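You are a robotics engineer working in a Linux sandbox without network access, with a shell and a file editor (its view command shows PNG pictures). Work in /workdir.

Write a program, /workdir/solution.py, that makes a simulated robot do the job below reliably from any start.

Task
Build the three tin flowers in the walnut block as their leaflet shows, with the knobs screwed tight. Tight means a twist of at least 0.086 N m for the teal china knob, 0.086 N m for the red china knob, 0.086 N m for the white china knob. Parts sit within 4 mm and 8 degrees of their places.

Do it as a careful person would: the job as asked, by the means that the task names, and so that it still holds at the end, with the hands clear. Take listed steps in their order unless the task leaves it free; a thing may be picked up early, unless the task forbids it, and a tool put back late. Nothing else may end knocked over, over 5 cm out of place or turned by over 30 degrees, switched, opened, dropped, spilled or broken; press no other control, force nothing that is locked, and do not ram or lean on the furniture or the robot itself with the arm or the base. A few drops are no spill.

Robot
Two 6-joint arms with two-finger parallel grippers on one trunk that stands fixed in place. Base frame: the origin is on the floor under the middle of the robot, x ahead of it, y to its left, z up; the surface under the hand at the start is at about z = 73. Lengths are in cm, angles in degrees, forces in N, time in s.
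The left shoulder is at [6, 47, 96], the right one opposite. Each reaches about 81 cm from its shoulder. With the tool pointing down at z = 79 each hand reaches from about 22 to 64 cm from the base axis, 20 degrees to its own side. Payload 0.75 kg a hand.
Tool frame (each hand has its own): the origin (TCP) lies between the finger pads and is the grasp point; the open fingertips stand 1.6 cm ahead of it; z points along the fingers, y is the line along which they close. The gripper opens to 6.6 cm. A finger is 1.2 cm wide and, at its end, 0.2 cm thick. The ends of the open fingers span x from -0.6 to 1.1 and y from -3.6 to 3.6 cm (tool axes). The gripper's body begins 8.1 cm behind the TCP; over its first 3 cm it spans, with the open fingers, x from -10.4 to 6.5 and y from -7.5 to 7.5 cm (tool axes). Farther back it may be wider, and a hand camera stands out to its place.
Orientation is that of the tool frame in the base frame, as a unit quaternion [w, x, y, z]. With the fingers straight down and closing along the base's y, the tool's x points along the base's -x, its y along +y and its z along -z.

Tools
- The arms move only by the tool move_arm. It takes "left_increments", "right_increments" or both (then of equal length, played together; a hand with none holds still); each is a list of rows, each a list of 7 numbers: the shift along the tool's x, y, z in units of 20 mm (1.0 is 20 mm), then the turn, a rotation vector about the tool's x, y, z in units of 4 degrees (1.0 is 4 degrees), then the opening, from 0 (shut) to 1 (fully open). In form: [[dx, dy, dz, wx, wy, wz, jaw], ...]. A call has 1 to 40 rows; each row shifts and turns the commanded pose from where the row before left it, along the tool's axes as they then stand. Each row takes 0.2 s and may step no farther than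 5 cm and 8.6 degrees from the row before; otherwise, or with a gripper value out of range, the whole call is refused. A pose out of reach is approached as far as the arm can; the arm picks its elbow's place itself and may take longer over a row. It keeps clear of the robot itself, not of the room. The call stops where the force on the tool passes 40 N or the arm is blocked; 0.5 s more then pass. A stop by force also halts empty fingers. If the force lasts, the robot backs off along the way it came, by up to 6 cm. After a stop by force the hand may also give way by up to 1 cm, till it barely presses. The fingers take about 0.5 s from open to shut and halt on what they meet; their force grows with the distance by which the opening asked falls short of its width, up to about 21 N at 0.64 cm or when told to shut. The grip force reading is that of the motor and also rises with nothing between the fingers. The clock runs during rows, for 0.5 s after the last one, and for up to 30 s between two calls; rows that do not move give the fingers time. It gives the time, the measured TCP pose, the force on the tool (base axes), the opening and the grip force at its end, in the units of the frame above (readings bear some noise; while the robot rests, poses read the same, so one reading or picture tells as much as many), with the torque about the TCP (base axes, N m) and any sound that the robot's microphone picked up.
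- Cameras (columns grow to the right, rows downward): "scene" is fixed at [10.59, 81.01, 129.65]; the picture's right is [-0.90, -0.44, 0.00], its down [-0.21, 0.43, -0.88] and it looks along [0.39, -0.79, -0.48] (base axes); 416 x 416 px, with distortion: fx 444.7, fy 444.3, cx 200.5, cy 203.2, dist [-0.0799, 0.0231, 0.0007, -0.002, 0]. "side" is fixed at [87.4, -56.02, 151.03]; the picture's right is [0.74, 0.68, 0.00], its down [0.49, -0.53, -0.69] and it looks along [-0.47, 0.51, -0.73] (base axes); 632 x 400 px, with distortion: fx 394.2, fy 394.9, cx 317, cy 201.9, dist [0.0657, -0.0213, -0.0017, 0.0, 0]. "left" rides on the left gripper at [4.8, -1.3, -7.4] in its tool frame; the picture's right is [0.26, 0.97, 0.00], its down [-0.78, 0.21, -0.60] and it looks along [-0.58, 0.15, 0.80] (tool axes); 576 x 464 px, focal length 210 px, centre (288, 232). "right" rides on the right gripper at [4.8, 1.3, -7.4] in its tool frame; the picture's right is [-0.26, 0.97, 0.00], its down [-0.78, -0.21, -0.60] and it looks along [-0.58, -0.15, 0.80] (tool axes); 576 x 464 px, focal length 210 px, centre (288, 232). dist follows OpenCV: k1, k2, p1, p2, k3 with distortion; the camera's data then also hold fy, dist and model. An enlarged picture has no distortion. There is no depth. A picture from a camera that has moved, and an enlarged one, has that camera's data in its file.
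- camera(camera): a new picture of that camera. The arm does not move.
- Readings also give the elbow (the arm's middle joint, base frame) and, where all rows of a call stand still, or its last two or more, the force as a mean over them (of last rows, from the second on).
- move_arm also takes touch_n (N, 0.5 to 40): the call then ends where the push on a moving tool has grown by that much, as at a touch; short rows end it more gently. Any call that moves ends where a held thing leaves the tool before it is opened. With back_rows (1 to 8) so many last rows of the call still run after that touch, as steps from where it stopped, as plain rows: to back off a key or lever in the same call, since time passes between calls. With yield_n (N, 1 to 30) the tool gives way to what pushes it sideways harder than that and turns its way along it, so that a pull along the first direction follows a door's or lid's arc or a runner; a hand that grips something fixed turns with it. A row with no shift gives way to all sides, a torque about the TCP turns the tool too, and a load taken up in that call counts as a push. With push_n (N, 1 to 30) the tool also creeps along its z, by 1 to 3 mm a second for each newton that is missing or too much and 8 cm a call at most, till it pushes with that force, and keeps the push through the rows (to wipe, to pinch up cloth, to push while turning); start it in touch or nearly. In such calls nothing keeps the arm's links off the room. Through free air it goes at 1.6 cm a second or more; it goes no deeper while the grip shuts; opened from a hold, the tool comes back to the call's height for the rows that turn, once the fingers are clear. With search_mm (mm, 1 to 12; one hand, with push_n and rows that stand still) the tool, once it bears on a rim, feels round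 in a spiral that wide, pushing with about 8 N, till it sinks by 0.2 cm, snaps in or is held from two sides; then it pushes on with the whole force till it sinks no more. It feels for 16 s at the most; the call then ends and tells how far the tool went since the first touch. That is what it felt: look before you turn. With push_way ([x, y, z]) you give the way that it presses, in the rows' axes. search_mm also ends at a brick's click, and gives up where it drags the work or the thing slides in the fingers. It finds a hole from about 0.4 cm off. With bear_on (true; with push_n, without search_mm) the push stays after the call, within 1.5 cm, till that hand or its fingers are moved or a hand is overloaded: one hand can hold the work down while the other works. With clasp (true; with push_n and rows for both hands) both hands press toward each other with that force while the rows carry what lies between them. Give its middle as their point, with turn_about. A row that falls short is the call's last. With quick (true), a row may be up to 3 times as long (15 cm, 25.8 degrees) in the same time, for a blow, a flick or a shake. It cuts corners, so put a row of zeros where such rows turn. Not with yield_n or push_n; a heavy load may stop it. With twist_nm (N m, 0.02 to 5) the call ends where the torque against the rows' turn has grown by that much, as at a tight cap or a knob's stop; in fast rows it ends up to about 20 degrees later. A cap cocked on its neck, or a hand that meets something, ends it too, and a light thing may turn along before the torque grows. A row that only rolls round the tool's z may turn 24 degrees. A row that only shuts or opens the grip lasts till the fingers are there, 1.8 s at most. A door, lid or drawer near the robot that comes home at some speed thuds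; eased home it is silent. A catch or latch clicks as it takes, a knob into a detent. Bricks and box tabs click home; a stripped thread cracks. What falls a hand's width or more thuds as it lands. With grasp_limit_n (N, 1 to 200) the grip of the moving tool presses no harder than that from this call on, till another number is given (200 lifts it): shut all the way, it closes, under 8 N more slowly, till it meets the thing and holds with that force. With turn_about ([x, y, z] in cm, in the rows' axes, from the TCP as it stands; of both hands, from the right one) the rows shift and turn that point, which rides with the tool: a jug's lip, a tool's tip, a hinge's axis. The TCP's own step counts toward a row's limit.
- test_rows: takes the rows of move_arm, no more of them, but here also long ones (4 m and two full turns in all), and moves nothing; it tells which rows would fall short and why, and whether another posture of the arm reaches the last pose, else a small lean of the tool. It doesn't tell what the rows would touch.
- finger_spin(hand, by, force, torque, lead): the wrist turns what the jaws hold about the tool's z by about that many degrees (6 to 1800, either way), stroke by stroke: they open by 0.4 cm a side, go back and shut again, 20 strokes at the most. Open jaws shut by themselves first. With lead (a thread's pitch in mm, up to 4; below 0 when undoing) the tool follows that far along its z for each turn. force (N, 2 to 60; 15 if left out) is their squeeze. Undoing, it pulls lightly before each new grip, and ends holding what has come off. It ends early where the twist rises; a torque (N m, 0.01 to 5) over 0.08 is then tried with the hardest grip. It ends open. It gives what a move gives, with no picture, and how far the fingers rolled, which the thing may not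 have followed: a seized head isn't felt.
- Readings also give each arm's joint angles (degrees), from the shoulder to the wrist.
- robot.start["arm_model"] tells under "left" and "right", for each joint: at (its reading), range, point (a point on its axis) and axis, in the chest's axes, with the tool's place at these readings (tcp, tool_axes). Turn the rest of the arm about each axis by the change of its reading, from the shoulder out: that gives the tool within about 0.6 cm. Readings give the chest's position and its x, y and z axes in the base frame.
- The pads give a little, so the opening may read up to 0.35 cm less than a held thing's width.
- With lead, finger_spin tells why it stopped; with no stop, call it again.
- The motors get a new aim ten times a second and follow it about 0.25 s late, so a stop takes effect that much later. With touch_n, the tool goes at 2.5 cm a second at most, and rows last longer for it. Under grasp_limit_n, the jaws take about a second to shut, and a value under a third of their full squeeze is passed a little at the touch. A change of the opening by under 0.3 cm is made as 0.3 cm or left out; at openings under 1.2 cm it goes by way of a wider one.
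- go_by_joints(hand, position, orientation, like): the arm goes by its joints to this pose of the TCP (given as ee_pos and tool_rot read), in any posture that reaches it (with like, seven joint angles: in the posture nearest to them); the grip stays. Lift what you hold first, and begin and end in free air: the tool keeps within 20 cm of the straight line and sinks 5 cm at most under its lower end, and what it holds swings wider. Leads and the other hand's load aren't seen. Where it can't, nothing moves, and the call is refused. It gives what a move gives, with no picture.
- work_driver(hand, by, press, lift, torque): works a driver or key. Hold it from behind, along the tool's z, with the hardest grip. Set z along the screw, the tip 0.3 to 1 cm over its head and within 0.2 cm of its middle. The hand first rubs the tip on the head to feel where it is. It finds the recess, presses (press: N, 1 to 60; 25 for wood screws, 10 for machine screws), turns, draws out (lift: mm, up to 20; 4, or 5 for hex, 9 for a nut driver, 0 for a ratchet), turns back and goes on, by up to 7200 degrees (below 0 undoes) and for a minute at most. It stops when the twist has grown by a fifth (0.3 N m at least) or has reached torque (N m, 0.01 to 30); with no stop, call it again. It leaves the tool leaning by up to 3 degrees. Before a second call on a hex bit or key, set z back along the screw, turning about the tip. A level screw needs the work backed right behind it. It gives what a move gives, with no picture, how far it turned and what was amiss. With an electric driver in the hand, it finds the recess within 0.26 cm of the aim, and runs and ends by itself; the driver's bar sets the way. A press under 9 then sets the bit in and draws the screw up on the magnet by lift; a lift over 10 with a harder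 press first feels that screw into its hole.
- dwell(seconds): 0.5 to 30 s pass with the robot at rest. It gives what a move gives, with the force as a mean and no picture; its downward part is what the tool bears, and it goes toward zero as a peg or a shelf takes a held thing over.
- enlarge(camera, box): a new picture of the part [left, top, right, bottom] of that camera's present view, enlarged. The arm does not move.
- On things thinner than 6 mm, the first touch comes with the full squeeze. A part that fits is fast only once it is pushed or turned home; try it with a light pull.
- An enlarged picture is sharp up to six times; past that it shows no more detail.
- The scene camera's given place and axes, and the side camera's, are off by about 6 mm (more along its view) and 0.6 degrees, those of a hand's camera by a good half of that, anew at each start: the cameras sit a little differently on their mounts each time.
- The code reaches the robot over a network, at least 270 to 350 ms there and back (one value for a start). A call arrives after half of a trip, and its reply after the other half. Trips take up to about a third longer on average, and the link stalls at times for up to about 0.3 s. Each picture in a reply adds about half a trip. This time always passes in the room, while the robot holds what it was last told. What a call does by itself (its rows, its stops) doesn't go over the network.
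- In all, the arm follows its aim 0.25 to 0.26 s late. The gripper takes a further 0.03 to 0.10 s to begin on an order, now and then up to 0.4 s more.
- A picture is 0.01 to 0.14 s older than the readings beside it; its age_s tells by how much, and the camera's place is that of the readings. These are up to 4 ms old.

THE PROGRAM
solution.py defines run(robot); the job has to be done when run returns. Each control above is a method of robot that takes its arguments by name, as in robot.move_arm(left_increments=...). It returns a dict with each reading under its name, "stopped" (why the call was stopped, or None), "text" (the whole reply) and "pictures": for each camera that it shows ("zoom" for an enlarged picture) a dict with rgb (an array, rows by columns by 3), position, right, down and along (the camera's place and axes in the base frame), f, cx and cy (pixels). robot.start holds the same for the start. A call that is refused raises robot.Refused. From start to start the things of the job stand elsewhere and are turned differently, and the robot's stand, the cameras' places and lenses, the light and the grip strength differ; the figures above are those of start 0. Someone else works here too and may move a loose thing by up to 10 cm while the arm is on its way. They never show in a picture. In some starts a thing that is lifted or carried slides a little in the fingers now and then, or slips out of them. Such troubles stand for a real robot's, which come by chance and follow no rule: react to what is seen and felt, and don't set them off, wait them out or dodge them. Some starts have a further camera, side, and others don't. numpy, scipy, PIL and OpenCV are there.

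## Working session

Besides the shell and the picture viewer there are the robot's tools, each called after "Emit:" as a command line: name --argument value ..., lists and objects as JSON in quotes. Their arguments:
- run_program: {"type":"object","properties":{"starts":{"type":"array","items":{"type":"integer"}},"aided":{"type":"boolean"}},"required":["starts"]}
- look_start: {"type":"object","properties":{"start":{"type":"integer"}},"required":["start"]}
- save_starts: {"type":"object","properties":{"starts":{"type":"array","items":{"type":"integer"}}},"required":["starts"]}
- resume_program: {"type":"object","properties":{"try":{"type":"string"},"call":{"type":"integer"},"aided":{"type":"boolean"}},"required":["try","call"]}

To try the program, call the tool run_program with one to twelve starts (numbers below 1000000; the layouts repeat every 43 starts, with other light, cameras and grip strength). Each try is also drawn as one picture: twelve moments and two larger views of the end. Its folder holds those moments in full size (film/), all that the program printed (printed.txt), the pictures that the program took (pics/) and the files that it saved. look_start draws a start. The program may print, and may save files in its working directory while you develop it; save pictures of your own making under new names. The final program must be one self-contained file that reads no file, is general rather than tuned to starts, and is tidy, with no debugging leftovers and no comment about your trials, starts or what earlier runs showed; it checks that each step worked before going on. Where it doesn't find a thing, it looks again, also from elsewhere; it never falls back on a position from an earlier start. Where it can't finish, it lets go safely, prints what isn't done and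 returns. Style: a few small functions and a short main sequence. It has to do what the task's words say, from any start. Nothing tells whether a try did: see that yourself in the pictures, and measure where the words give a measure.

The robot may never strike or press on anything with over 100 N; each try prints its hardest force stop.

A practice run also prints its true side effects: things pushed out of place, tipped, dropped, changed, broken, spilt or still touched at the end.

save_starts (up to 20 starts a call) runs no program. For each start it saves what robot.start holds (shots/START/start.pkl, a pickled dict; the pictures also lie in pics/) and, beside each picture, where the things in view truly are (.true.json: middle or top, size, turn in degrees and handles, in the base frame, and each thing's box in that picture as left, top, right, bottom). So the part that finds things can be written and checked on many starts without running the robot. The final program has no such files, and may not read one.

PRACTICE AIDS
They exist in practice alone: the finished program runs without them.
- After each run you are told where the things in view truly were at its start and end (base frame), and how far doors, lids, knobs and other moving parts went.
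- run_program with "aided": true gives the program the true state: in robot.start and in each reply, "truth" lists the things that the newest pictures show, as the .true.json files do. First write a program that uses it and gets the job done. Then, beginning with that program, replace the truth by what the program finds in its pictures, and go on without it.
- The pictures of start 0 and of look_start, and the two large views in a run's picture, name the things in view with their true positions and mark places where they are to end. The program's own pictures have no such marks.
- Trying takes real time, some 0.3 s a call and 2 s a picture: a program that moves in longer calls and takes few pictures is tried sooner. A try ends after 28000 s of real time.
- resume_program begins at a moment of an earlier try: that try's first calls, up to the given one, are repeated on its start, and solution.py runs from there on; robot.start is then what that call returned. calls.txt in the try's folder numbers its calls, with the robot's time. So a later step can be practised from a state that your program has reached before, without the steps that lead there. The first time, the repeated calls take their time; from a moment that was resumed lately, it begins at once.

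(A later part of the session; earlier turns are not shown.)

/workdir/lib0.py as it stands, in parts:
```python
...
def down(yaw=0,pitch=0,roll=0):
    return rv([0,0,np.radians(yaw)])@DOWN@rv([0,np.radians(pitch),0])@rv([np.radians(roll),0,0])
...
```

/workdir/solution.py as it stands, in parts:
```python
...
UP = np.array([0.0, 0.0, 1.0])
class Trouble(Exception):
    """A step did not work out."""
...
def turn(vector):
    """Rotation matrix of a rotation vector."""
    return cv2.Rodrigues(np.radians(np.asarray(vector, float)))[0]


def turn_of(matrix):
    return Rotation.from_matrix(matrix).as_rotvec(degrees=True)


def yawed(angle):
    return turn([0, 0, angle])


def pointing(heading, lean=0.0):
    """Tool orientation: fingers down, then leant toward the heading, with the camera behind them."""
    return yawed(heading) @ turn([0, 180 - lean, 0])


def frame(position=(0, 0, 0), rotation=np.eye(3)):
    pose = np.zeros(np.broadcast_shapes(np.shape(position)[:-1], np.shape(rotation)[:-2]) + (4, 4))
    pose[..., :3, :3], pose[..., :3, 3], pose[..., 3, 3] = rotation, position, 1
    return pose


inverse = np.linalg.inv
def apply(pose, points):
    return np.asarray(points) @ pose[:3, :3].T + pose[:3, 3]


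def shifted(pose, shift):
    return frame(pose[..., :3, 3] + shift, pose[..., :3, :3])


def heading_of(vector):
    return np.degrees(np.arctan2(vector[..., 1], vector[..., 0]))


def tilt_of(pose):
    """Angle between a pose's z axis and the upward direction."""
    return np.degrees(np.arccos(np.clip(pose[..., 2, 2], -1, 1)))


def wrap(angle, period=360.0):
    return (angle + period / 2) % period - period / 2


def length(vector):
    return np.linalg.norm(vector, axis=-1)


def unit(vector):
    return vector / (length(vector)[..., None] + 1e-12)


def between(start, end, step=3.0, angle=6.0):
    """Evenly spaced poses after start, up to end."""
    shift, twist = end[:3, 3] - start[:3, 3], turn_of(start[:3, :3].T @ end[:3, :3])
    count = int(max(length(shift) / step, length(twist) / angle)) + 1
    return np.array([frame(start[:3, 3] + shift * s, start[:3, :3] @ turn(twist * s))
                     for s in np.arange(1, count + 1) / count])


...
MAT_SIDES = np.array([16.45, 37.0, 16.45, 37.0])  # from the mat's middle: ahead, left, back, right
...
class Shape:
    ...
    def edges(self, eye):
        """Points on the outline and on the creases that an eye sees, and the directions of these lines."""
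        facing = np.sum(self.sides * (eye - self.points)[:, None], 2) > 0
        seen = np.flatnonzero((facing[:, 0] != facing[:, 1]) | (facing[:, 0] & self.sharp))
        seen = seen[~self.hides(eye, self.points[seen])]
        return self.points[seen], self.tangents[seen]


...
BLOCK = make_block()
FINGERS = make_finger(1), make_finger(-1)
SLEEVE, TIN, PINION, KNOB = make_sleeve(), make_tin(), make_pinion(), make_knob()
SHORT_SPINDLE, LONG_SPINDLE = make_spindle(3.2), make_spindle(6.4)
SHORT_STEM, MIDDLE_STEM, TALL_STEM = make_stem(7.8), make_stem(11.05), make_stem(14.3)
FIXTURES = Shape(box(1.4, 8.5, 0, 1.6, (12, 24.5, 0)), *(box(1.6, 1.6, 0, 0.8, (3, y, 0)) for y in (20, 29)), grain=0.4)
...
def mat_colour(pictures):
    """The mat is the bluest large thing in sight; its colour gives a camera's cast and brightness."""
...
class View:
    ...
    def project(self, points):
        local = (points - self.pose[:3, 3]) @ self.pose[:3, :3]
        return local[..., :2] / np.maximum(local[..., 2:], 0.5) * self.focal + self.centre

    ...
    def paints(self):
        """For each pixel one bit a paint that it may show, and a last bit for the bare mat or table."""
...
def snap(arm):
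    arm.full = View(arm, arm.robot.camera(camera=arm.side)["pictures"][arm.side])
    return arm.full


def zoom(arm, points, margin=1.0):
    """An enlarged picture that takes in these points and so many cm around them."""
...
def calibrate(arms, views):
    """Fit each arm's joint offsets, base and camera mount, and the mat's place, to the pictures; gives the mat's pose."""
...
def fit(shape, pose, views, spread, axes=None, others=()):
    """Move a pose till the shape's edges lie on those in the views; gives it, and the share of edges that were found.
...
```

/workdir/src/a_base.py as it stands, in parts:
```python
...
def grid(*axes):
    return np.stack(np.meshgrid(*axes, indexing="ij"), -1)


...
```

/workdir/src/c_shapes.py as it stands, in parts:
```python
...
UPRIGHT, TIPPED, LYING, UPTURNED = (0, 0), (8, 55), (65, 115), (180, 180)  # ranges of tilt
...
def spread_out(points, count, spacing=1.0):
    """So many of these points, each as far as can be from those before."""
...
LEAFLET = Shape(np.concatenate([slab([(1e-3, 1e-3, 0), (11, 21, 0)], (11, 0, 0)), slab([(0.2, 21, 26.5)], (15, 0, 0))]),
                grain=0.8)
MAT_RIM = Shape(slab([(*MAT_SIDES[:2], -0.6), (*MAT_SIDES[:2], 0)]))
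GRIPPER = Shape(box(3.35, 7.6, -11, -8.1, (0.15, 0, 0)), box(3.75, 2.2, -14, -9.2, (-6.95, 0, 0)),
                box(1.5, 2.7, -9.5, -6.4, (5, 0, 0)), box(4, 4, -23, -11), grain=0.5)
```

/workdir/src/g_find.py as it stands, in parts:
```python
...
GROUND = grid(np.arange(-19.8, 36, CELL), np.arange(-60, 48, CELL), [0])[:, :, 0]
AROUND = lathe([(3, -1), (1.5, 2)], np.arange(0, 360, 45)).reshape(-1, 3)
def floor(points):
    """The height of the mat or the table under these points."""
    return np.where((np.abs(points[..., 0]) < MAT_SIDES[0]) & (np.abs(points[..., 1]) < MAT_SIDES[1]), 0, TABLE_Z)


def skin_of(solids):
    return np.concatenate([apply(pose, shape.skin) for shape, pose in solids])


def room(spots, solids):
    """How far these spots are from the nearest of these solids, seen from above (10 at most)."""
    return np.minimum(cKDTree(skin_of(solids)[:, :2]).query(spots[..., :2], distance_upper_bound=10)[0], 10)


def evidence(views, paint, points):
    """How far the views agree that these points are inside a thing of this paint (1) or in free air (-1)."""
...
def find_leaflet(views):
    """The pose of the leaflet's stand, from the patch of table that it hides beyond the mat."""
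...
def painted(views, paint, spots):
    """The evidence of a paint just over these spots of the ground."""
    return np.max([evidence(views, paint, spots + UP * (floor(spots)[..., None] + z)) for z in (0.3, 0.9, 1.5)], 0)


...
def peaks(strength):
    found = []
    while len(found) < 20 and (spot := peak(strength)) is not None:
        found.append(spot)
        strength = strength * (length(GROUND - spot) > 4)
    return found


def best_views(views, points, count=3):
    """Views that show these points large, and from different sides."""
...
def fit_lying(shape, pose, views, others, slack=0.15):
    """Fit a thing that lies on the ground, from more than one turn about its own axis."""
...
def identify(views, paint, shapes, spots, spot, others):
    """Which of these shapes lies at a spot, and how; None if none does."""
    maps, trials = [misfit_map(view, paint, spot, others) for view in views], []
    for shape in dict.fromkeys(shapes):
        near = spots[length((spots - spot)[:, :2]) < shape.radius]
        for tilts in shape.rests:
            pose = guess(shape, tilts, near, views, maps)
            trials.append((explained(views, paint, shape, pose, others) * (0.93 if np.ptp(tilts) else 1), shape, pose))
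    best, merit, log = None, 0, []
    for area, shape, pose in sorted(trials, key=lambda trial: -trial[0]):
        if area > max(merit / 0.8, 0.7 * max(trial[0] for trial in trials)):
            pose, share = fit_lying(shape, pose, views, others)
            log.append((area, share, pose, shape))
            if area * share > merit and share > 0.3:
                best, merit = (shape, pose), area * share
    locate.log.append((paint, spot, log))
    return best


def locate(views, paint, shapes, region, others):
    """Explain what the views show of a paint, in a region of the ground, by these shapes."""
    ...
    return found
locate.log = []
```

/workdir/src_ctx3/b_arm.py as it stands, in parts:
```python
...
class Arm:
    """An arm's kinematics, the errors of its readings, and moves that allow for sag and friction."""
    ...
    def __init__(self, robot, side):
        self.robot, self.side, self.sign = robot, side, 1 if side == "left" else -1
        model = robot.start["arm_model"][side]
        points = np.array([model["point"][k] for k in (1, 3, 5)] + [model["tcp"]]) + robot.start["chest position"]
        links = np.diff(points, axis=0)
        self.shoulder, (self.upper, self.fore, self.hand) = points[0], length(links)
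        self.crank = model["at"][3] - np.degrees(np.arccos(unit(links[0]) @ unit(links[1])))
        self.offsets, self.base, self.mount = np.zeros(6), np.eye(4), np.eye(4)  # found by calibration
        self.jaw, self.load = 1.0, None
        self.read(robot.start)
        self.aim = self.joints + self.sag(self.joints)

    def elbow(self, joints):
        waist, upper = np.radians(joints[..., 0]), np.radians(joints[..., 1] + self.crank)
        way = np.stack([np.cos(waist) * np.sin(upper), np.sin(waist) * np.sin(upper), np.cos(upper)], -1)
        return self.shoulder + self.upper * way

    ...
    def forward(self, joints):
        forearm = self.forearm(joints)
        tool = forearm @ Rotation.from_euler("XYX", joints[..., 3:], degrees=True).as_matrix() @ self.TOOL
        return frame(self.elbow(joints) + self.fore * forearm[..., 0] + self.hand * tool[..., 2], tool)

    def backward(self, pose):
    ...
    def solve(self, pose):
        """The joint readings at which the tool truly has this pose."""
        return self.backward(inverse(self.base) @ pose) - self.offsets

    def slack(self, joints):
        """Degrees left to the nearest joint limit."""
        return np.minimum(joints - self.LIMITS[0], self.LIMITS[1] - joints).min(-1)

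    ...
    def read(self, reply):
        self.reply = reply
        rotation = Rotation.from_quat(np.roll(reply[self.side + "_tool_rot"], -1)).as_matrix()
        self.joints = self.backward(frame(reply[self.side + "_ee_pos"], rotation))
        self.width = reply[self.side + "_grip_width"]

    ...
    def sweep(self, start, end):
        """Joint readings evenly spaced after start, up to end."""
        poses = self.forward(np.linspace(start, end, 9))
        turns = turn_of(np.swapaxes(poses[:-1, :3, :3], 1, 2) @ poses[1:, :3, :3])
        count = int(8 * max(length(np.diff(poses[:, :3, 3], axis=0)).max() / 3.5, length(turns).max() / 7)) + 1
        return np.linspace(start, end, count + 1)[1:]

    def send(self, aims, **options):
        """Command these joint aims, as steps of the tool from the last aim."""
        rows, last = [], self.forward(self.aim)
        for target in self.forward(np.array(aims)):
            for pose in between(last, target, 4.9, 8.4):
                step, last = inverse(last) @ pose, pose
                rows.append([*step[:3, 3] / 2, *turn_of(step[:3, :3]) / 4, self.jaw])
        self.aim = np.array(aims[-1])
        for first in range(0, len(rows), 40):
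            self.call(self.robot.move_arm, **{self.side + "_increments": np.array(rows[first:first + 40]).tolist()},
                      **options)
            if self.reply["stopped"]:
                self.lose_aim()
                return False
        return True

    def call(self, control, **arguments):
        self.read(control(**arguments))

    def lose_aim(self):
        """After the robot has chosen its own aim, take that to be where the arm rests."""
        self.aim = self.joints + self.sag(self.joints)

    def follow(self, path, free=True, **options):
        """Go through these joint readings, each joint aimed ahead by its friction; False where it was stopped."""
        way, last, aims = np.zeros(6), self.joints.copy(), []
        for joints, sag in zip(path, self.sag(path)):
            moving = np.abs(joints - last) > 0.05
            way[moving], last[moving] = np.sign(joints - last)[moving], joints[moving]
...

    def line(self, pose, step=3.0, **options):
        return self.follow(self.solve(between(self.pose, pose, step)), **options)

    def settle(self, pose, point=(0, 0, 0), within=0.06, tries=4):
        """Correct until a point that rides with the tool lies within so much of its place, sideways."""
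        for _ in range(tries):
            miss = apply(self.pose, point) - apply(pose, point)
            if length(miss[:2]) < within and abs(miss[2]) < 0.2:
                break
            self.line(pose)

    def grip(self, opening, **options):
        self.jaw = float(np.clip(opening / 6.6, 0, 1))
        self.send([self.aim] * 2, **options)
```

```bash
cd /workdir && python3 - <<'E'
import re
s=open('src/g_find.py').read()
s=s.replace("best, merit, log = None, 0, []","best, merit = None, 0").replace("            log.append((area, share, pose, shape))\n","").replace("    locate.log.append((paint, spot, log))\n","").replace("locate.log = []\n","")
s+='''

def plate_in_front(views, block):
    """The block's pose, turned so that the brass plate is on its -y face."""
    def brass(pose):
        patch = apply(pose, grid(np.linspace(-3, 3, 13), [-3.8], [2.3, 2.65, 3.0]).reshape(-1, 3))
        facing = [view for view in views if unit(patch.mean(0) - view.pose[:3, 3]) @ pose[:3, 1] > 0.2]
        return evidence(facing, "brass", patch).mean()

    return max(block, block @ frame(rotation=yawed(180)), key=brass)
'''
open('src/g_find.py','w').write(s)
s=open('src/b_arm.py').read()
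old=s[s.index("    def send(self"):s.index("    def line(self")]
new='''    def send(self, aims, **options):
        """Command these joint aims, as steps of the tool from the last aim."""
        rows, last = [], self.forward(self.aim)
        for target in self.forward(np.array(aims)):
            for pose in between(last, target, 4.9, 8.4):
                step, last = inverse(last) @ pose, pose
                rows.append([*step[:3, 3] / 2, *turn_of(step[:3, :3]) / 4, self.jaw])
        self.aim = np.array(aims[-1])
        for first in range(0, len(rows), 40):
            batch = np.array(rows[first:first + 40]).tolist()
            self.read(self.robot.move_arm(**{self.side + "_increments": batch}, **options))
            if self.reply["stopped"]:
                self.aim = self.joints + self.sag(self.joints)
                raise Trouble(self.reply["stopped"])

    def follow(self, path, free=True):
        """Go through these joint readings, each joint aimed ahead by its friction. Free: it is to touch nothing."""
        way, last, aims = np.zeros(6), self.joints.copy(), []
        for joints, sag in zip(path, self.sag(path)):
            moving = np.abs(joints - last) > 0.05
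            way[moving], last[moving] = np.sign(joints - last)[moving], joints[moving]
            aims.append(joints + sag + way * self.FRICTION)
        self.send(aims + [aims[-1]] * 2 + [aims[-1] - way * self.FRICTION])
        if free:
            miss = path[-1] - self.joints
            self.aim -= miss - np.clip(miss, -0.3, 0.3) * np.where(way, 0.6, 1)

'''
s=s.replace(old,new).replace('''    def line(self, pose, step=3.0, **options):
        return self.follow(self.solve(between(self.pose, pose, step)), **options)''','''    def line(self, pose, step=3.0, free=True):
        self.follow(self.solve(between(self.pose, pose, step)), free)''')
s=s.replace("        self.jaw, self.load = 1.0, None\n","        self.jaw, self.parked = 1.0, False\n        self.part, self.load = None, None  # what it holds, and that part's pose in the tool frame\n")
open('src/b_arm.py','w').write(s)
E
cat > src/h_plan.py <<'E'


# ---------------------------------------------------------------- keeping clear of things

def hand_points():
    """Points over the hand, denser toward the tips; the way that each goes as the jaws open, and its safety margin."""
    counts = 170, 170, 280
    points = np.concatenate([spread_out(shape.skin, count, 4.7 - shape.skin[:, 2])
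                             for shape, count in zip((*FINGERS, GRIPPER), counts)])
    opens = np.repeat([[0, 0.5, 0], [0, -0.5, 0], [0, 0, 0]], counts, 0)
    return points, opens, np.repeat([0.16, 0.16, 0.45], counts) - 0.07 * points[:, 2]


HAND, OPENS, MARGINS = hand_points()


def hand_at(tools, opening):
    return apply(tools, HAND + np.multiply.outer(opening, OPENS))


def gaps(points, tree, most):
    """How far these points are from the obstacles and from the ground, which may be brushed."""
    return np.minimum(tree.query(points, distance_upper_bound=most)[0], points[..., 2] - floor(points) + 0.45)


def clearance(arm, joints, opening, tree, most=3):
    """The least gap that hand and forearm leave, at each of these joint readings."""
    tools, elbows = arm.tool(joints), apply(arm.base, arm.elbow(joints + arm.offsets))
    forearm = np.linspace(apply(tools, [0, 0, -arm.hand]), elbows, 9)[1:6]
    return np.minimum((gaps(hand_at(tools, opening), tree, most) - MARGINS).min(-1), gaps(forearm, tree, 8).min(0) - 4.5)


def squeeze(gap, ample):
    """A cost that grows from 0 to 1 as a gap shrinks from ample to nothing, and is infinite beyond that."""
    return np.where(gap > 0, (1 - np.minimum(gap / ample, 1)) ** 2, np.inf)


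def effort(arm, way, opening, tree):
    """How awkward it is to take the tool up to each pose of a way, for many ways at once; infinite where it can't."""
    lean = 180 - tilt_of(way[0])
    worst, costs = np.where(lean < 55, 0.0, np.inf), []
    for tools in way:
        left = np.isfinite(worst)
        joints, openings = arm.solve(tools[left]), np.broadcast_to(opening, left.shape)[left]
        cost = 1.5 * squeeze(arm.slack(joints), 12)
        able = np.isfinite(cost)
        cost[able] += 4 * squeeze(clearance(arm, joints[able], openings[able], tree), 0.9)
        worst[left] = np.maximum(worst[left], cost)
        costs.append(worst + (lean / 35) ** 2)
    return np.array(costs)


def cheapest(options):
    """From pairs of a choice and an array of costs: the choice and the index of the least cost."""
    choice, costs = min(options, key=lambda option: option[1].min())
    if np.isinf(costs.min()):
        raise Trouble("no arm gets there without touching something")
    return choice, np.unravel_index(costs.argmin(), costs.shape)


def within_reach(arm, pose):
    """This pose, drawn toward the shoulder as far as it takes to reach it."""
    inward = unit((apply(arm.base, arm.shoulder) - pose[:3, 3]) * [1, 1, 0])
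    poses = shifted(pose, np.arange(0, 20, 0.25)[:, None] * inward)
    return poses[np.argmax(arm.solve(poses)[:, 2] > arm.LIMITS[0, 2] - 4)]


def route(arm, goal, opening, tree):
    """Joint readings that lead up, across and down to a goal, as low as the obstacles allow."""
    def gap(path):
        least = clearance(arm, path, opening, tree, 4)
        if arm.part:
            least = np.minimum(least, gaps(apply(arm.tool(path) @ arm.load, arm.part.shape.corners), tree, 4).min(-1))
        return least

    def stairs(pose, rise):
        path = arm.solve(np.r_[[pose], between(pose, within_reach(arm, shifted(pose, UP * rise)), 1.5)])
        spare = gap(path)
        return path, spare.min() - min(spare[0], 1) + 0.4

    rises, trials = (0, 3, 6, 10, 15, 21), []
    ups, downs = ({rise: stairs(pose, rise) for rise in rises} for pose in (arm.pose, goal))
    for first, last in sorted(((first, last) for first in rises for last in rises), key=sum):
        (up, spare_up), (down, spare_down) = ups[first], downs[last]
        across = arm.sweep(up[-1], down[-1])
        spare = min(spare_up, spare_down, gap(np.linspace(up[-1], down[-1], 3 * len(across))).min() - 1.5)
        legs = [up[1::2], [up[-1]] * 2] * bool(first) + [across] + [[down[-1]] * 2, down[::2][::-1]] * bool(last)
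        trials.append((spare, np.concatenate(legs)))
        if spare > 0:
            break
    return max(trials, key=lambda trial: trial[0])[1]


# ---------------------------------------------------------------- choosing a grasp

PAD = np.array([0.27, 0, 1.2])  # the point between the pads that is brought to a part's axis
LEANS, HEADINGS = np.arange(-180, 180, 7.5), np.arange(0, 360, 15)
SPINS = frame(rotation=np.array([yawed(heading) for heading in HEADINGS]))
# Where each part may be gripped: the height on its axis, its thickness there, and how unwillingly.
HOLDS = {SLEEVE: [(1.75, 1.6, 0)], TIN: [(1.0, 5.7, 0)], PINION: [(1.05, 1.6, 0), (0.3, 2.75, 8)], KNOB: [(1.35, 2.6, 0)],
         SHORT_SPINDLE: [(2.4, 1.85, 0)], LONG_SPINDLE: [(5.6, 1.85, 0), (4.0, 1.85, 0.3)],
         **{stem: [(stem.height - 2.5, 0.6, 0)] for stem in (SHORT_STEM, MIDDLE_STEM, TALL_STEM)}}


def symmetry(shape):
    """How many of the headings a part looks alike from."""
    return min(shape.fold if shape.fold < 10 else 12, 12)


@lru_cache(None)
def grasps_of(shape):
    """Tool poses in a part's frame by hold, lean and heading; the openings for them, and how unwillingly each is used."""
    height, thickness, cost = np.array(HOLDS[shape]).T[..., None, None]
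    grasps = frame(height[..., None] * UP, pointing(HEADINGS, LEANS[:, None])) @ frame(-PAD)
    sector, tree = grasps[:, :, :len(HEADINGS) // symmetry(shape)], cKDTree(shape.skin)
    gap = np.min([tree.query(hand_at(sector @ frame(-UP * back), thickness + 1), distance_upper_bound=0.6)[0].min(-1)
                  for back in (0, 1, 2, 3)], 0)
    return grasps, np.minimum(thickness + 1.2, 6.6), np.tile(cost + 4 * squeeze(gap - 0.2, 0.28), symmetry(shape))


def off_ground(tools, opening):
    """These tool poses, raised a little where the fingertips would touch the ground."""
    hand = hand_at(tools, opening)
    return shifted(tools, UP * np.clip(0.15 - (hand[..., 2] - floor(hand)).min(-1, keepdims=True), 0, 0.35))


def backed(tools, distance):
    return tools @ frame(-UP * distance)


def handling(arm, tools, opening, tree):
    """The effort of taking a part up, or of setting it down, with the tool at these poses."""
    return effort(arm, [tools, backed(tools, 1.5), backed(tools, 4), shifted(tools, UP * 3)], opening, tree)[-1]


def stand_off(tools):
    """A pose over these from which the camera sees both the part in the hand and the place under it."""
    ahead = -unit(tools[..., :3, 0] * [1, 1, 0]) * (3.2 + 8 * tools[..., 2:3, 0])
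    return shifted(tools, UP * 3.5 + ahead)


def release_heights(part):
    """Heights over its seat at which a part may be let go."""
    return np.linspace(max(part.entry - 1.2, 0), 0, int(part.entry / 1.5) + 1)


def mounting(arm, part, tools, opening, tree):
    """The effort of leading a part to its seat, where the tool has these poses, for each height of letting go."""
    heights = release_heights(part)
    way = [shifted(tools, UP * part.entry), stand_off(shifted(tools, UP * part.entry))]
    costs = effort(arm, way + [shifted(tools, UP * height) for height in heights], opening, tree)[2:]
    return (costs.T + heights * (1.5 if part.shape.fold < 10 else 0.6)).T


def untidiness(shape, tilts):
    """How unwillingly a part is set down at these tilts."""
    falls = (LYING in shape.rests) & (np.abs(tilts) != 90)
    return np.where(tilts == 0, 0, 6 + np.abs(tilts) / 15 + 6 * falls)


def resting(shape, load, spot):
    """Poses of a held part on the ground at a spot, by its tilt between the pads (LEANS) and its turn (HEADINGS)."""
    axis = unit(load[1, :3] * [1, 1, 0])
    poses = SPINS @ frame(rotation=np.array([[turn(axis * tilt)] for tilt in LEANS])) @ frame(-shape.middle)
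    return shifted(poses, spot + UP * (0.05 - apply(poses, shape.corners)[..., 2].min(-1, keepdims=True)))
E
git mv 2>/dev/null; mv src/j_survey.py src/i_survey.py 2>/dev/null; cat > src/i_survey.py <<'E'


# ---------------------------------------------------------------- the job

# From the leaflet: the hole along the block, the stem, the leaves' turn, the spindle, and the tin's and knob's paints.
FLOWERS = {"short": (7.2, SHORT_STEM, 30, None, "brass", "white"),
           "middle": (-7.2, MIDDLE_STEM, 25, SHORT_SPINDLE, "copper", "teal"),
           "tall": (0, TALL_STEM, -20, LONG_SPINDLE, "silver", "red")}
RACK_SLOTS = [frame([12, y, 0], yawed(-90)) for y in (18, 24.5, 31)]
THREAD = 0.6  # how far a knob goes down from where its thread catches


class Part:
    """A thing of the job: where it is, and its seat in the frame of its base, the block or a stem."""

    def __init__(self, name, shape, paint, base=None, place=(0, 0, 0), yaw=0):
        self.name, self.shape, self.paint, self.base, self.seat = name, shape, paint, base, frame(place, yawed(yaw))
        self.pose, self.mounted = None, False

    @property
    def goal(self):
        return self.base.pose @ self.seat

    @property
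    def entry(self):
        """How high over its seat it first meets its base."""
        return self.base.shape.height - self.seat[2, 3]

    @property
    def solid(self):
        return self.shape, self.pose


def list_parts(block):
    """The parts in the leaflet's order: stems, sleeves, spindles, tins, pinions, knobs."""
    flowers = []
    for name, (hole, stem_shape, leaves, spindle, tin, knob) in FLOWERS.items():
        stem, bloom = Part(f"{name} stem", stem_shape, "brass", block, (hole, 0, 1.6)), 5.4 + (spindle.height if spindle else 0)
        flowers.append([stem, Part(f"{name} flower's leaf sleeve", SLEEVE, "green", stem, UP * 3.2, leaves),
                        spindle and Part(f"{name} flower's spindle", spindle, "green", stem, UP * 5.4),
                        Part(f"{tin} tin", TIN, tin, stem, UP * bloom),
                        Part(f"{name} flower's pinion", PINION, "dark", stem, UP * (bloom + 0.2), 15),
                        Part(f"{knob} knob", KNOB, knob, stem, UP * (bloom + 1.4 + THREAD))])
    return [part for step in zip(*flowers) for part in step if part]


class Job:
    """The arms, and what is known of the things on the table."""

    def __init__(self, robot):
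        self.arms = [Arm(robot, "left"), Arm(robot, "right")]
        self.block = Part("block", BLOCK, "walnut")
        self.parts, self.fixtures, self.reserved, self.surveys = list_parts(self.block), [], [], 0

    def solids(self, *but):
        """All things whose place is known, but for these and for what the hands hold."""
        left_out = [*but, *(arm.part for arm in self.arms)]
        return [part.solid for part in (self.block, *self.parts) if part.pose is not None and part not in left_out]

    def obstacles(self, *but):
        return cKDTree(skin_of(self.solids(*but) + self.fixtures + [(MAT_RIM, frame())]))

    def near(self, point, *but):
        """The things that may hide something at this point."""
        return [solid for solid in self.solids(*but) if room(point, [solid]) < 8]

    def update(self, base, pose):
        """Take note of a new pose of the block or a stem, and of all that is mounted on it."""
        for part in self.parts:
            if part.base is base and part.mounted:
                self.update(part, pose @ inverse(base.pose) @ part.pose)
        base.pose = pose


# ---------------------------------------------------------------- moving about

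# For the left arm, in the robot's frame: x, y, z, heading and lean.
LOOKOUTS = [(30, 15, 104, 0, 0), (44, 8, 98, -10, 20), (34, 16, 98, -50, -15), (42, 14, 101, -45, 8),
            (38, 26, 98, -90, 12), (40, 32, 103, -150, -5), (55, 39, 99, -126, 23), (57, 45, 103, -110, -2),
            (36, 46, 99, -56, 23), (30, 36, 98, -20, -5), (46, 24, 99, 10, 12), (55, 27, 99, 67, 3),
            (44, 36, 103, 60, -5)]
PARKED = 26, 42, 104, 0, 0


def joints_at(arm, x, y, z, heading, lean):
    return arm.backward(frame([x, arm.sign * y, z], pointing(arm.sign * heading, lean)))


def visit(arm, joints):
    """Go straight by the joints, high over everything."""
    arm.follow(arm.sweep(arm.joints, joints))


def park(job, arms):
    for arm in arms:
        if not arm.parked:
            arm.follow(route(arm, arm.tool(joints_at(arm, *PARKED)), arm.width, job.obstacles()))
            arm.parked = True


def travel(job, arm, goal, opening=None):
    """Take a hand over everything to a pose, with the other arm out of the way."""
    park(job, [other for other in job.arms if other is not arm])
    arm.parked = False
    if opening:
        arm.jaw = min(opening / 6.6, 1)
    arm.follow(route(arm, goal, max(arm.width, arm.jaw * 6.6), job.obstacles()))


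# ---------------------------------------------------------------- looking over the table

def look_around(job):
    """Pictures from all lookouts, which lie a little differently each time."""
    views, shift = [], np.array([-1.5, 2, 0, 9, 0]) * (0, 1, -0.6)[job.surveys % 3]
    job.surveys += 1
    for arm in job.arms:
        for lookout in LOOKOUTS:
            visit(arm, joints_at(arm, *(lookout + shift)))
            views.append(snap(arm))
        visit(arm, joints_at(arm, *PARKED))
        arm.parked = True
    return views


def look_closer(job, views, spots):
    """Enlarged pictures of these spots, each from the lookouts that showed it best."""
    choices, closer = [best_views(views, spot + AROUND) for spot in spots], []
    for arm in job.arms:
        for view in views:
            mine = [spot for spot, chosen in zip(spots, choices) if view in chosen and view.arm is arm]
            if mine:
                visit(arm, view.joints)
                closer += [zoom(arm, spot + AROUND, 1.5) for spot in mine]
        visit(arm, joints_at(arm, *PARKED))
    return closer


def free_ground(job):
    """Mask of the ground that nothing known stands on."""
    return (room(GROUND, job.fixtures + job.solids()) > 0.7) & (GROUND[..., 0] < 30)


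def find_block(job, views):
    found = locate(views, "walnut", [BLOCK], room(GROUND, job.fixtures) > 0.7, [])
    if not found:
        raise Trouble("the block is not in sight")
    job.update(job.block, plate_in_front(views, found[0][1]))


def find_racked(job, views, stems):
    """Give each of these stems the pose in the rack, if any, at which the views show it."""
    for slot in RACK_SLOTS:
        seen_in = best_views(views, apply(slot, MIDDLE_STEM.corners))
        rod = evidence(seen_in, "brass", apply(slot, np.outer(np.arange(3.5, 17, 0.25), UP))) > 0
        for stem in stems:
            if np.mean(rod == (np.arange(3.5, 17, 0.25) < stem.shape.height)) > 0.85:
                pose, share = fit(stem.shape, slot, seen_in, [0.1, 0.1, 0.02, 0.5, 0.5, 2], others=job.fixtures[:1])
                stem.pose = pose if share > 0.3 else stem.pose


def find_loose(job, views, parts, region):
    """Give each of these parts the pose, if any, at which the views show it lying in a region."""
    for paint in ("green", "copper", "brass", "silver", "red", "teal", "white", "dark"):
        wanted = [part for part in parts if part.paint == paint and part.pose is None]
        if wanted:
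            for shape, pose in locate(views, paint, [part.shape for part in wanted], region & free_ground(job), job.solids()):
                next(part for part in wanted if part.shape is shape and part.pose is None).pose = pose


def survey(job):
    """Look over the whole table, and find the block and all that is not mounted yet."""
    if job.fixtures:
        park(job, job.arms)
    views, loose = look_around(job), [part for part in job.parts if not part.mounted]
    if not job.fixtures:
        for arm in job.arms:
            arm.cast = mat_colour([view.rgb for view in views if view.arm is arm])
        calibrate(job.arms, views)
        job.fixtures = [(FIXTURES, frame()), (LEAFLET, find_leaflet(views))]
    for part in loose:
        part.pose = None
    find_block(job, views)
    find_racked(job, views, [part for part in loose if part.base is job.block])
    views += look_closer(job, views, peaks(painted(views, "any", GROUND).clip(0) * free_ground(job)))
    find_loose(job, views, loose, True)
E
cat > src/k_skills.py <<'E'


# ---------------------------------------------------------------- measuring at close range

def refit(part, pose, views, spread, axes=None, others=(), least=0.4):
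    """Fit a part near where it should be, and with more slack if it does not show well there."""
    best = fit(part.shape, pose, views, spread, axes, others)
    if best[1] < 0.65:
        wider = fit(part.shape, pose, views, np.multiply(spread, 3), axes, others)[0]
        best = max(best, fit(part.shape, wider, views, spread, axes, others), key=lambda result: result[1])
    note("   refit", part.name, best[1], off(pose, best[0]), views=views, fits=[(part.shape, best[0])])
    if best[1] < least:
        raise Trouble(f"the {part.name} is not where it should be")
    return best[0]


def measure_load(arm, view, spread, others=()):
    """Correct the pose of the held part in the hand."""
    held = refit(arm.part, arm.pose @ arm.load, [view], spread, arm.pose @ frame(PAD), others)
    arm.load = inverse(arm.pose) @ held


def measure_block(job, view, slack, others=()):
    spread = [slack, slack, 0.01, 0.01, 0.01, 5 * slack]
    others = [*job.solids(job.block), *others]
    job.update(job.block, refit(job.block, job.block.pose, [view], spread, others=others, least=0.3))


def look_at(job, target, count, *but):
    """Enlarged pictures of what lies round a point, from so many different sides."""
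    tools = frame(target, pointing(HEADINGS, np.array([[-10], [5], [20]]))) @ frame([[[[5.6, 0, -7]]], [[[8, 0, -10.5]]]])
    tree, views = job.obstacles(*but), []
    costs = {arm: effort(arm, [tools], 6.6, tree)[0] + np.reshape([0, 0.5], (2, 1, 1)) for arm in job.arms}
    for _ in range(count):
        arm, index = cheapest((arm, cost + arm.parked) for arm, cost in costs.items())
        travel(job, arm, tools[index], 6.6)
        views.append(zoom(arm, target + AROUND, 1.5))
        for cost in costs.values():
            cost += 5 * np.clip(1 - np.abs(wrap(HEADINGS - HEADINGS[index[2]])) / 100, 0, 1)
    return views


# ---------------------------------------------------------------- taking up and setting down

def close_on(arm, tool, thickness):
    """From a little way back, bring the open fingers to a pose and shut them on something this thick."""
    arm.line(backed(tool, 1.5))
    arm.line(tool, 1)
    arm.settle(tool, PAD)
    note("   at", apply(arm.pose, PAD) - apply(tool, PAD))
    arm.grip(0)
    arm.grip(0)
    note("   width", arm.width)
    if not -0.6 < arm.width - thickness < 0.3:
        raise Trouble("the fingers did not close on the part as they should")


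def let_go(arm, opening):
    """Open the fingers and draw them back."""
    arm.part = None
    arm.grip(opening)
    arm.line(within_reach(arm, backed(arm.pose, 4)))


def pick(job, arm, part, index):
    """Take a loose part up with one of its grasps."""
    grasps, openings, _ = grasps_of(part.shape)
    opening, tool = openings[index[0], 0, 0], part.pose @ grasps[index]
    note("pick", part.name, arm.side, part.pose[:3, 3], "tilt", tilt_of(part.pose), "lean", LEANS[index[1]], "az", HEADINGS[index[2]])
    travel(job, arm, backed(off_ground(tool, opening), 4), opening)
    views, others = [zoom(arm, apply(part.pose, part.shape.corners), 1.2)], job.near(part.pose[:3, 3], part) + job.fixtures[:1]
    pose, share = fit_lying(part.shape, part.pose, views, others, 0.25)
    note("   seen", share, off(part.pose, pose), views=views, fits=[(part.shape, pose)])
    if share < 0.45:
        raise Trouble(f"the {part.name} is not where it was")
    part.pose = pose
    tools = pose @ SPINS @ grasps[index]
    tool = off_ground(max(tools, key=lambda other: np.sum(other[:3, :3] * tool[:3, :3])), opening)
    close_on(arm, tool, HOLDS[part.shape][index[0]][1])
    arm.part, arm.load, arm.opening = part, inverse(arm.pose) @ pose, opening
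    arm.line(shifted(arm.pose, UP * 3), 1)
    measure_load(arm, zoom(arm, apply(arm.pose @ arm.load, part.shape.corners), 0.8), [0.15, 0.1, 0.1, 1.5, 2, 5])


def free_spot(job, part, arms):
    """A spot with room around it, handy for these arms."""
    spots = GROUND[::3, ::3].reshape(-1, 3)
    spots = spots[(room(spots, [(MAT_RIM, frame())]) > 4) & (np.abs(spots[:, 0]) < 14) & (np.abs(spots[:, 1]) < 46)]
    space = room(spots, job.solids(part) + job.fixtures + job.reserved)
    costs = (7.5 - space).clip(0) ** 2 / 3 + 0.03 * length(spots - part.pose[:3, 3])
    for arm in arms:
        costs += (np.abs(length((spots - apply(arm.base, arm.shoulder))[:, :2]) - 43) - 7).clip(0) ** 2 / 60
    return spots[costs.argmin()] + UP * floor(spots[costs.argmin()])


def set_down(job, arm, spot):
    """Put the held part down at a spot: upright if the arm can, else so that it will be easier to take up."""
    part, poses = arm.part, resting(arm.part.shape, arm.load, spot)
    tools = off_ground(poses @ inverse(arm.load), arm.opening)
    outward = poses[..., :3, 2] @ unit((spot - apply(arm.base, arm.shoulder)) * [1, 1, 0])
    costs = handling(arm, tools, arm.opening, job.obstacles()) + untidiness(part.shape, LEANS[:, None]) + 2 * outward
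    turning = np.abs(arm.solve(tools)[..., 5] - arm.joints[5]) / 400
    index = cheapest([(arm, costs + turning)])[1]
    note("set down", part.name, spot, LEANS[index[0]], costs[index])
    travel(job, arm, shifted(tools[index], UP * 2))
    arm.line(shifted(tools[index], UP * -0.1), 0.5, free=False)
    part.pose = arm.pose @ arm.load
    part.pose = frame([*part.pose[:2, 3], poses[index][2, 3] - 0.05], poses[index][:3, :3])
    let_go(arm, arm.opening)
    return LEANS[index[0]] == 0


def picking(job, part):
    """For each arm, the cost of taking a part up with each of its grasps."""
    grasps, openings, costs = grasps_of(part.shape)
    tools, tree = off_ground(part.pose @ grasps, openings), job.obstacles(part)
    return {arm: handling(arm, tools, openings, tree) + costs for arm in job.arms}


def staging(job, part, arm, spot):
    """For each grasp, the cost of setting a part down at a spot."""
    grasps, openings, _ = grasps_of(part.shape)
    costs = handling(arm, off_ground(frame(spot) @ grasps, openings), openings, job.obstacles(part)).min(2, keepdims=True)
    return np.min([np.roll(costs, round(tilt / 7.5), 1) + untidiness(part.shape, tilt) for tilt in LEANS], 0)


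def shift_part(job, part, options):
    """Move a part by the cheapest of these options: an arm and a spot, with the cost of each grasp."""
    (arm, spot), index = cheapest(options)
    pick(job, arm, part, index)
    if not set_down(job, arm, spot):
        survey(job)


# ---------------------------------------------------------------- bringing the block within reach

FINGERTIP = np.array([0.27, 0, 1.67])
# Tool poses in the block's frame, with the fingertips at the mouths of two neighbouring holes.
PINCHES = frame(grid([-3.6, 3.6], [0], [3.8]), pointing(np.array([[-90], [90]]), np.array([0, 10, 20, 30]))) @ frame(-FINGERTIP)


def working_place(job):
    """A place for the block, across the near side of the mat, where each stem lies straight under one of the hands."""
    x, y, _ = np.mean([apply(arm.base, arm.shoulder) for arm in job.arms], 0)
    yaw = 90 * np.sign(job.block.pose[1, 0] + 1e-9)
    return frame([max(x + 26, 5.7 - MAT_SIDES[0]), y - 3, 0], yawed(yaw))


def in_the_way(job, place):
    """A part that lies where the block is to pass or to stand; None if there is none."""
    for part in job.parts:
        if part.pose is not None and not part.mounted:
            corners = apply(part.pose, part.shape.corners)
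            if room(corners, job.reserved).min() < 1.5 or room(corners, [(BLOCK, place)]).min() < 3:
                return part


def drag_block(job, place):
    """Pinch the block by two of its holes, and slide it as far toward a place as one arm can."""
    path, tree = between(job.block.pose, place, 2, 6), job.obstacles(job.block)
    way = [backed(job.block.pose @ PINCHES, 4), job.block.pose @ PINCHES] + [pose @ PINCHES for pose in path]
    short = np.linspace(20, 0, len(path)).reshape(-1, 1, 1, 1) + np.array([1, 0.3, 0, 0])
    arm, (last, *index) = cheapest((arm, effort(arm, way, 6.6, tree)[2:] + short) for arm in job.arms)
    pinch = PINCHES[tuple(index)]
    note("drag", arm.side, last, len(path), index)
    travel(job, arm, shifted(job.block.pose @ pinch, UP * 4), 6.6)
    measure_block(job, zoom(arm, [apply(job.block.pose @ pinch, FINGERTIP)], 7), 0.3)
    tool = job.block.pose @ pinch
    arm.line(shifted(tool, UP * 0.8))
    arm.settle(shifted(tool, UP * 0.8), FINGERTIP)
    arm.line(shifted(tool, UP * -0.6), 0.3, free=False)
    arm.grip(0)
    note("   width", arm.width)
    if arm.width < 5:
        raise Trouble("the fingertips missed the block's holes")
    arm.follow(arm.solve(shifted(between(job.block.pose, path[last], 0.8, 2) @ pinch, UP * -0.5)), free=False)
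    reached = arm.pose @ inverse(pinch)
    job.update(job.block, frame(reached[:3, 3] * [1, 1, 0], yawed(heading_of(reached[:3, 0]))))
    arm.grip(6.6)
    arm.line(within_reach(arm, shifted(arm.pose, UP * 7)))
    measure_block(job, snap(arm), 0.4)


def bring_block(job):
    place = working_place(job)
    for _ in range(20):
        if length(apply(job.block.pose, BLOCK.corners) - apply(place, BLOCK.corners)).max() < 2.2:
            job.reserved = []
            return
        job.reserved = [(BLOCK, pose) for pose in (job.block.pose, *between(job.block.pose, place, 3, 10))]
        part = in_the_way(job, place)
        if part is None:
            drag_block(job, place)
            continue
        spots = {arm: free_spot(job, part, [arm]) for arm in job.arms}
        shift_part(job, part, [((arm, spots[arm]), costs + staging(job, part, arm, spots[arm]))
                               for arm, costs in picking(job, part).items()])
    raise Trouble("the block does not get to its place")


# ---------------------------------------------------------------- mounting a part

def by_symmetry(shape, costs):
    """The least of the costs of all grasps that hold a part alike."""
    return np.tile(costs.reshape(*costs.shape[:2], symmetry(shape), -1).min(2), symmetry(shape))


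def take_handiest(job, part):
    """Of the like parts that lie about, let this one be the easiest to take up; gives the costs of taking it."""
    alike = [other for other in job.parts if (other.shape, other.paint) == (part.shape, part.paint)
             and other.pose is not None and not other.mounted]
    if not alike:
        raise Trouble(f"the {part.name} is not in sight")
    picks = {other: picking(job, other) for other in alike}
    best = min(alike, key=lambda other: min(costs.min() for costs in picks[other].values()))
    part.pose, best.pose = best.pose, part.pose
    return picks[best]


def fetch(job, part):
    """Get a part into a hand that can mount it, by way of a free spot where it must change hands or be stood up."""
    grasps, openings, unwilling = grasps_of(part.shape)
    for _ in range(5):
        picks, tree = take_handiest(job, part), job.obstacles(part)
        mounts = {arm: by_symmetry(part.shape, mounting(arm, part, part.goal @ grasps, openings, tree).min(0)) for arm in job.arms}
        options = [((arm, None), picks[arm] + mounts[arm]) for arm in job.arms]
        note("fetch", part.name, [(arm.side, picks[arm].min(), mounts[arm].min(), costs.min()) for (arm, _), costs in options])
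        if min(costs.min() for _, costs in options) > 5:
            for arm in job.arms:
                for taker in job.arms:
                    if np.isfinite(picks[arm].min() + mounts[taker].min()):
                        spot = free_spot(job, part, [arm, taker])
                        onward = handling(taker, off_ground(frame(spot) @ grasps, openings), openings, tree) + unwilling
                        onward = (onward + mounts[taker]).min()
                        options.append(((arm, spot), picks[arm] + staging(job, part, arm, spot) + onward + 2))
        (arm, spot), index = cheapest(options)
        if spot is None:
            pick(job, arm, part, index)
            return arm
        shift_part(job, part, options)
    raise Trouble(f"the {part.name} cannot be brought into a good grasp")


def choose_seat(job, arm):
    """Of the turns at which the held part sits right, the handiest: its seat so turned, and the height of letting go."""
    part = arm.part
    spins = SPINS if part.shape in (KNOB, SHORT_SPINDLE, LONG_SPINDLE) else SPINS[::len(SPINS) // part.shape.fold]
    tools = part.goal @ spins @ inverse(arm.load)
    costs = mounting(arm, part, tools, arm.opening, job.obstacles())
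    level, spin = cheapest([(arm, costs + np.abs(arm.solve(tools)[:, 5] - arm.joints[5]) / 600)])[1]
    note("   seat", costs[level, spin], "release", release_heights(part)[level], "heading", heading_of(-tools[spin, :3, 0]))
    return part.seat @ spins[spin], release_heights(part)[level]


def line_up(job, arm):
    """With the held part standing off its base, measure where both truly are."""
    part, held = arm.part, arm.pose @ arm.load
    view = zoom(arm, np.r_[apply(held, part.shape.corners), apply(part.goal, [[0, 0, 0], [0, 0, part.entry]])], 1.2)
    measure_load(arm, view, [0.1, 0.05, 0.05, 1, 1.5, 3])
    load = [(part.shape, arm.pose @ arm.load)]
    if part.base is job.block:
        measure_block(job, view, 0.15, load)
    else:
        stem, others = part.base, job.solids(part.base) + load
        others = [solid for solid in others if room(stem.pose[:3, 3], [solid]) < 8]
        job.update(stem, refit(stem, stem.pose, [view], [0.05, 0.05, 0.01, 1, 1, 0.01], shifted(stem.pose, UP), others, 0.3))


def engage(job, arm, seat):
    """Bring the held part over its base and press it on lightly; True if it went on."""
    part, foot = arm.part, arm.load[:3, 3]
    tool = part.base.pose @ seat @ frame(UP * part.entry) @ inverse(arm.load)
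    arm.line(shifted(tool, UP * 1.5))
    arm.line(shifted(tool, UP * 0.5))
    arm.settle(shifted(tool, UP * 0.5), foot)
    above = apply(arm.pose, foot) - apply(tool, foot)
    arm.line(shifted(tool, UP * -0.8), 0.3, free=False)
    sunk = (apply(tool, foot) - apply(arm.pose, foot))[2]
    note("   engage", above, apply(arm.pose, foot) - apply(tool, foot), arm.reply[arm.side + "_force"], arm.width)
    return sunk > min(0.45, part.entry * 0.55)


def mount(job, arm):
    """Lead the held part into its hole or over its stem, down to its seat, and let go."""
    part = arm.part
    seat, height = choose_seat(job, arm)
    for _ in range(4):
        travel(job, arm, stand_off(part.base.pose @ seat @ frame(UP * part.entry) @ inverse(arm.load)))
        line_up(job, arm)
        if engage(job, arm, seat):
            break
        arm.line(shifted(arm.pose, UP * 2))
    else:
        raise Trouble(f"the {part.name} does not go on")
    tool = part.base.pose @ seat @ frame(UP * (height - 0.1)) @ inverse(arm.load)
    arm.line(tool, 0.6, free=False)
    note("   home", apply(arm.pose, arm.load[:3, 3]) - apply(tool, arm.load[:3, 3]), arm.reply[arm.side + "_force"], arm.width)
    part.pose, part.mounted = part.goal, True
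    let_go(arm, arm.opening)


def misfit(part):
    """How far a mounted part is from its seat, and by what angle it is turned from it."""
    error = inverse(part.goal) @ part.pose
    free = part.shape in (KNOB, SHORT_SPINDLE, LONG_SPINDLE)
    return length(error[:3, 3]), 0 if free else wrap(heading_of(error[:3, 0]), 360 / part.shape.fold)


def inspect(job, part, views):
    """Measure how a mounted part sits."""
    others = job.near(part.pose[:3, 3], part)
    if part.base is job.block:
        job.update(part, refit(part, part.pose, views, [0.05, 0.05, 0.2, 1, 1, 0.01], shifted(part.pose, UP), others))
    else:
        spins = SPINS[:1] if part.shape.fold < 10 else SPINS[:2]
        fits = [fit(part.shape, part.pose @ spin, views, [0.07, 0.07, 0.15, 1, 1, 7], others=others) for spin in spins]
        part.pose = refit(part, max(fits, key=lambda result: result[1])[0], views, [0.05, 0.05, 0.1, 1, 1, 3], others=others)
    note("   sits", misfit(part))


def add_part(job, part):
    arm = fetch(job, part)
    mount(job, arm)
    try:
        inspect(job, part, [zoom(arm, apply(part.pose, part.shape.corners), 1.2)])
    except Trouble:
        part.mounted = False
        inspect(job, part, look_at(job, apply(part.pose, part.shape.middle), 2))
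        part.mounted = True


# ---------------------------------------------------------------- main sequence

def recover(job):
    """Set down whatever is still held, and free the hands."""
    for arm in job.arms:
        if not arm.parked and job.fixtures:
            if arm.part and arm.width > 0.2:
                arm.line(within_reach(arm, shifted(arm.pose, UP * 3)))
                set_down(job, arm, free_spot(job, arm.part, [arm]))
            else:
                let_go(arm, min(arm.width + 1.2, 6.6))


def persist(job, step, *arguments):
    """Do a step; after any trouble free the hands, look over the table again and try once more."""
    for attempt in range(5):
        try:
            if attempt:
                recover(job)
                survey(job)
            return step(job, *arguments)
        except Trouble as trouble:
            print("Trouble:", trouble)
    raise Trouble("too many tries")
E
cat > exp/dbg.py <<'E'

import pickle,time,os
np.set_printoptions(precision=2,suppress=True,linewidth=200,legacy='1.25')
DBG=dict(n=0,calls=0,job=None)
def off(a,b):
    D=inverse(a)@b;return f'd{b[:3,3]-a[:3,3]} r{turn_of(D[:3,:3]).round(1)}'
def fmt(x):
    if isinstance(x,(float,np.floating)): return f'{x:.2f}'
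    if isinstance(x,(list,tuple)): return '('+' '.join(map(fmt,x))+')'
    return str(x)
def note(*a,views=(),fits=()):
    tag=''
    for v in views:
        im=np.clip(v.rgb*1.15,0,255).astype('u1')
        for shape,pose in fits:
            for x,y in v.project(apply(pose,shape.edges(apply(inverse(pose),v.pose[:3,3]))[0])):
                if abs(x)+abs(y)<9999: cv2.circle(im,(int(x*16),int(y*16)),14,(255,0,255),-1,cv2.LINE_AA,4)
        DBG['n']+=1;tag+=f" #{DBG['n']}";cv2.putText(im,f"{DBG['n']} "+' '.join(map(fmt,a[:3])).strip()[:40],(5,20),0,.6,(255,255,0),2);cv2.imwrite(f"v{DBG['n']:03d}.jpg",im[...,::-1])
        pickle.dump(dict(v=dumpv(v),fits=[(NAMES[s],p) for s,p in fits],pose=v.pose,tool=v.tool),open(f"v{DBG['n']:03d}.pkl",'wb'))
    print(f"[{DBG['calls']}]",*map(fmt,a),tag,flush=True)
NAMES={v:k for k,v in list(globals().items()) if isinstance(v,Shape)}
def dumpv(v): return dict({k:x for k,x in v.__dict__.items() if k in('joints','width','focal','centre','size','in_tool')},side=v.arm.side,png=cv2.imencode('.jpg',v.rgb,[1,97])[1])
class Counting:
    def __init__(s,r): s.r=r;s.start=r.start;s.Refused=r.Refused
    def __getattr__(s,n):
        def f(**k):
            DBG['calls']+=1;return getattr(s.r,n)(**k)
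        return f
class Pk(pickle.Pickler):
    def persistent_id(s,o):
        if isinstance(o,Shape): return NAMES.get(o)
        if isinstance(o,Counting): return 'robot'
        if isinstance(o,type) and o.__name__ in('Job','Part','Arm','View'): return o.__name__
    def reducer_override(s,o):
        if isinstance(o,(Job,Part,Arm,View)):
            d={k:x for k,x in o.__dict__.items() if k not in('paints','reply')}
            if isinstance(o,View): d={k:x for k,x in d.items() if k not in('rgb','fingers')}
            return object.__new__,(type(o),),d
        return NotImplemented
def checkpoint(job,tag=''):
    Pk(open(f"job{DBG['calls']:04d}.pkl",'wb')).dump(job);note('== checkpoint',tag,f'cpu {time.process_time():.0f}')
def restore(robot,run,call):
    class U(pickle.Unpickler):
        def persistent_load(s,n): return robot if n=='robot' else globals()[n]
    job=U(open(f'/workdir/runs/{run}/job{call:04d}.pkl','rb')).load();DBG['calls']=call
    if robot:
        for a in job.arms: a.read(robot.start)
    return job
_survey=survey
def survey(job):
    _survey(job)
    note('survey: block',job.block.pose[:3,3],heading_of(job.block.pose[:3,0]),'missing',[p.name for p in job.parts if p.pose is None],'tilted',[(p.name,round(float(tilt_of(p.pose)))) for p in job.parts if p.pose is not None and tilt_of(p.pose)>5])
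E
cat > exp/m1.py <<'E'
def run(robot):
    job=Job(Counting(robot))
    try:
        persist(job,survey);checkpoint(job,'survey')
        persist(job,bring_block);checkpoint(job,'block')
        for part in job.parts:
            persist(job,add_part,part);checkpoint(job,part.name)
    except Trouble as t: print('Not done',t)
    park(job,job.arms);checkpoint(job,'end')
E
cat > build.sh <<'E'
#!/bin/sh
# build.sh [extra...]  -> solution.py
cat src/[a-y]_*.py "$@" > solution.py
E
./build.sh exp/dbg.py exp/m1.py && python3 -c "
import time;t=time.time();import solution;print(time.time()-t)"
```

```text
0.7352659702301025
```

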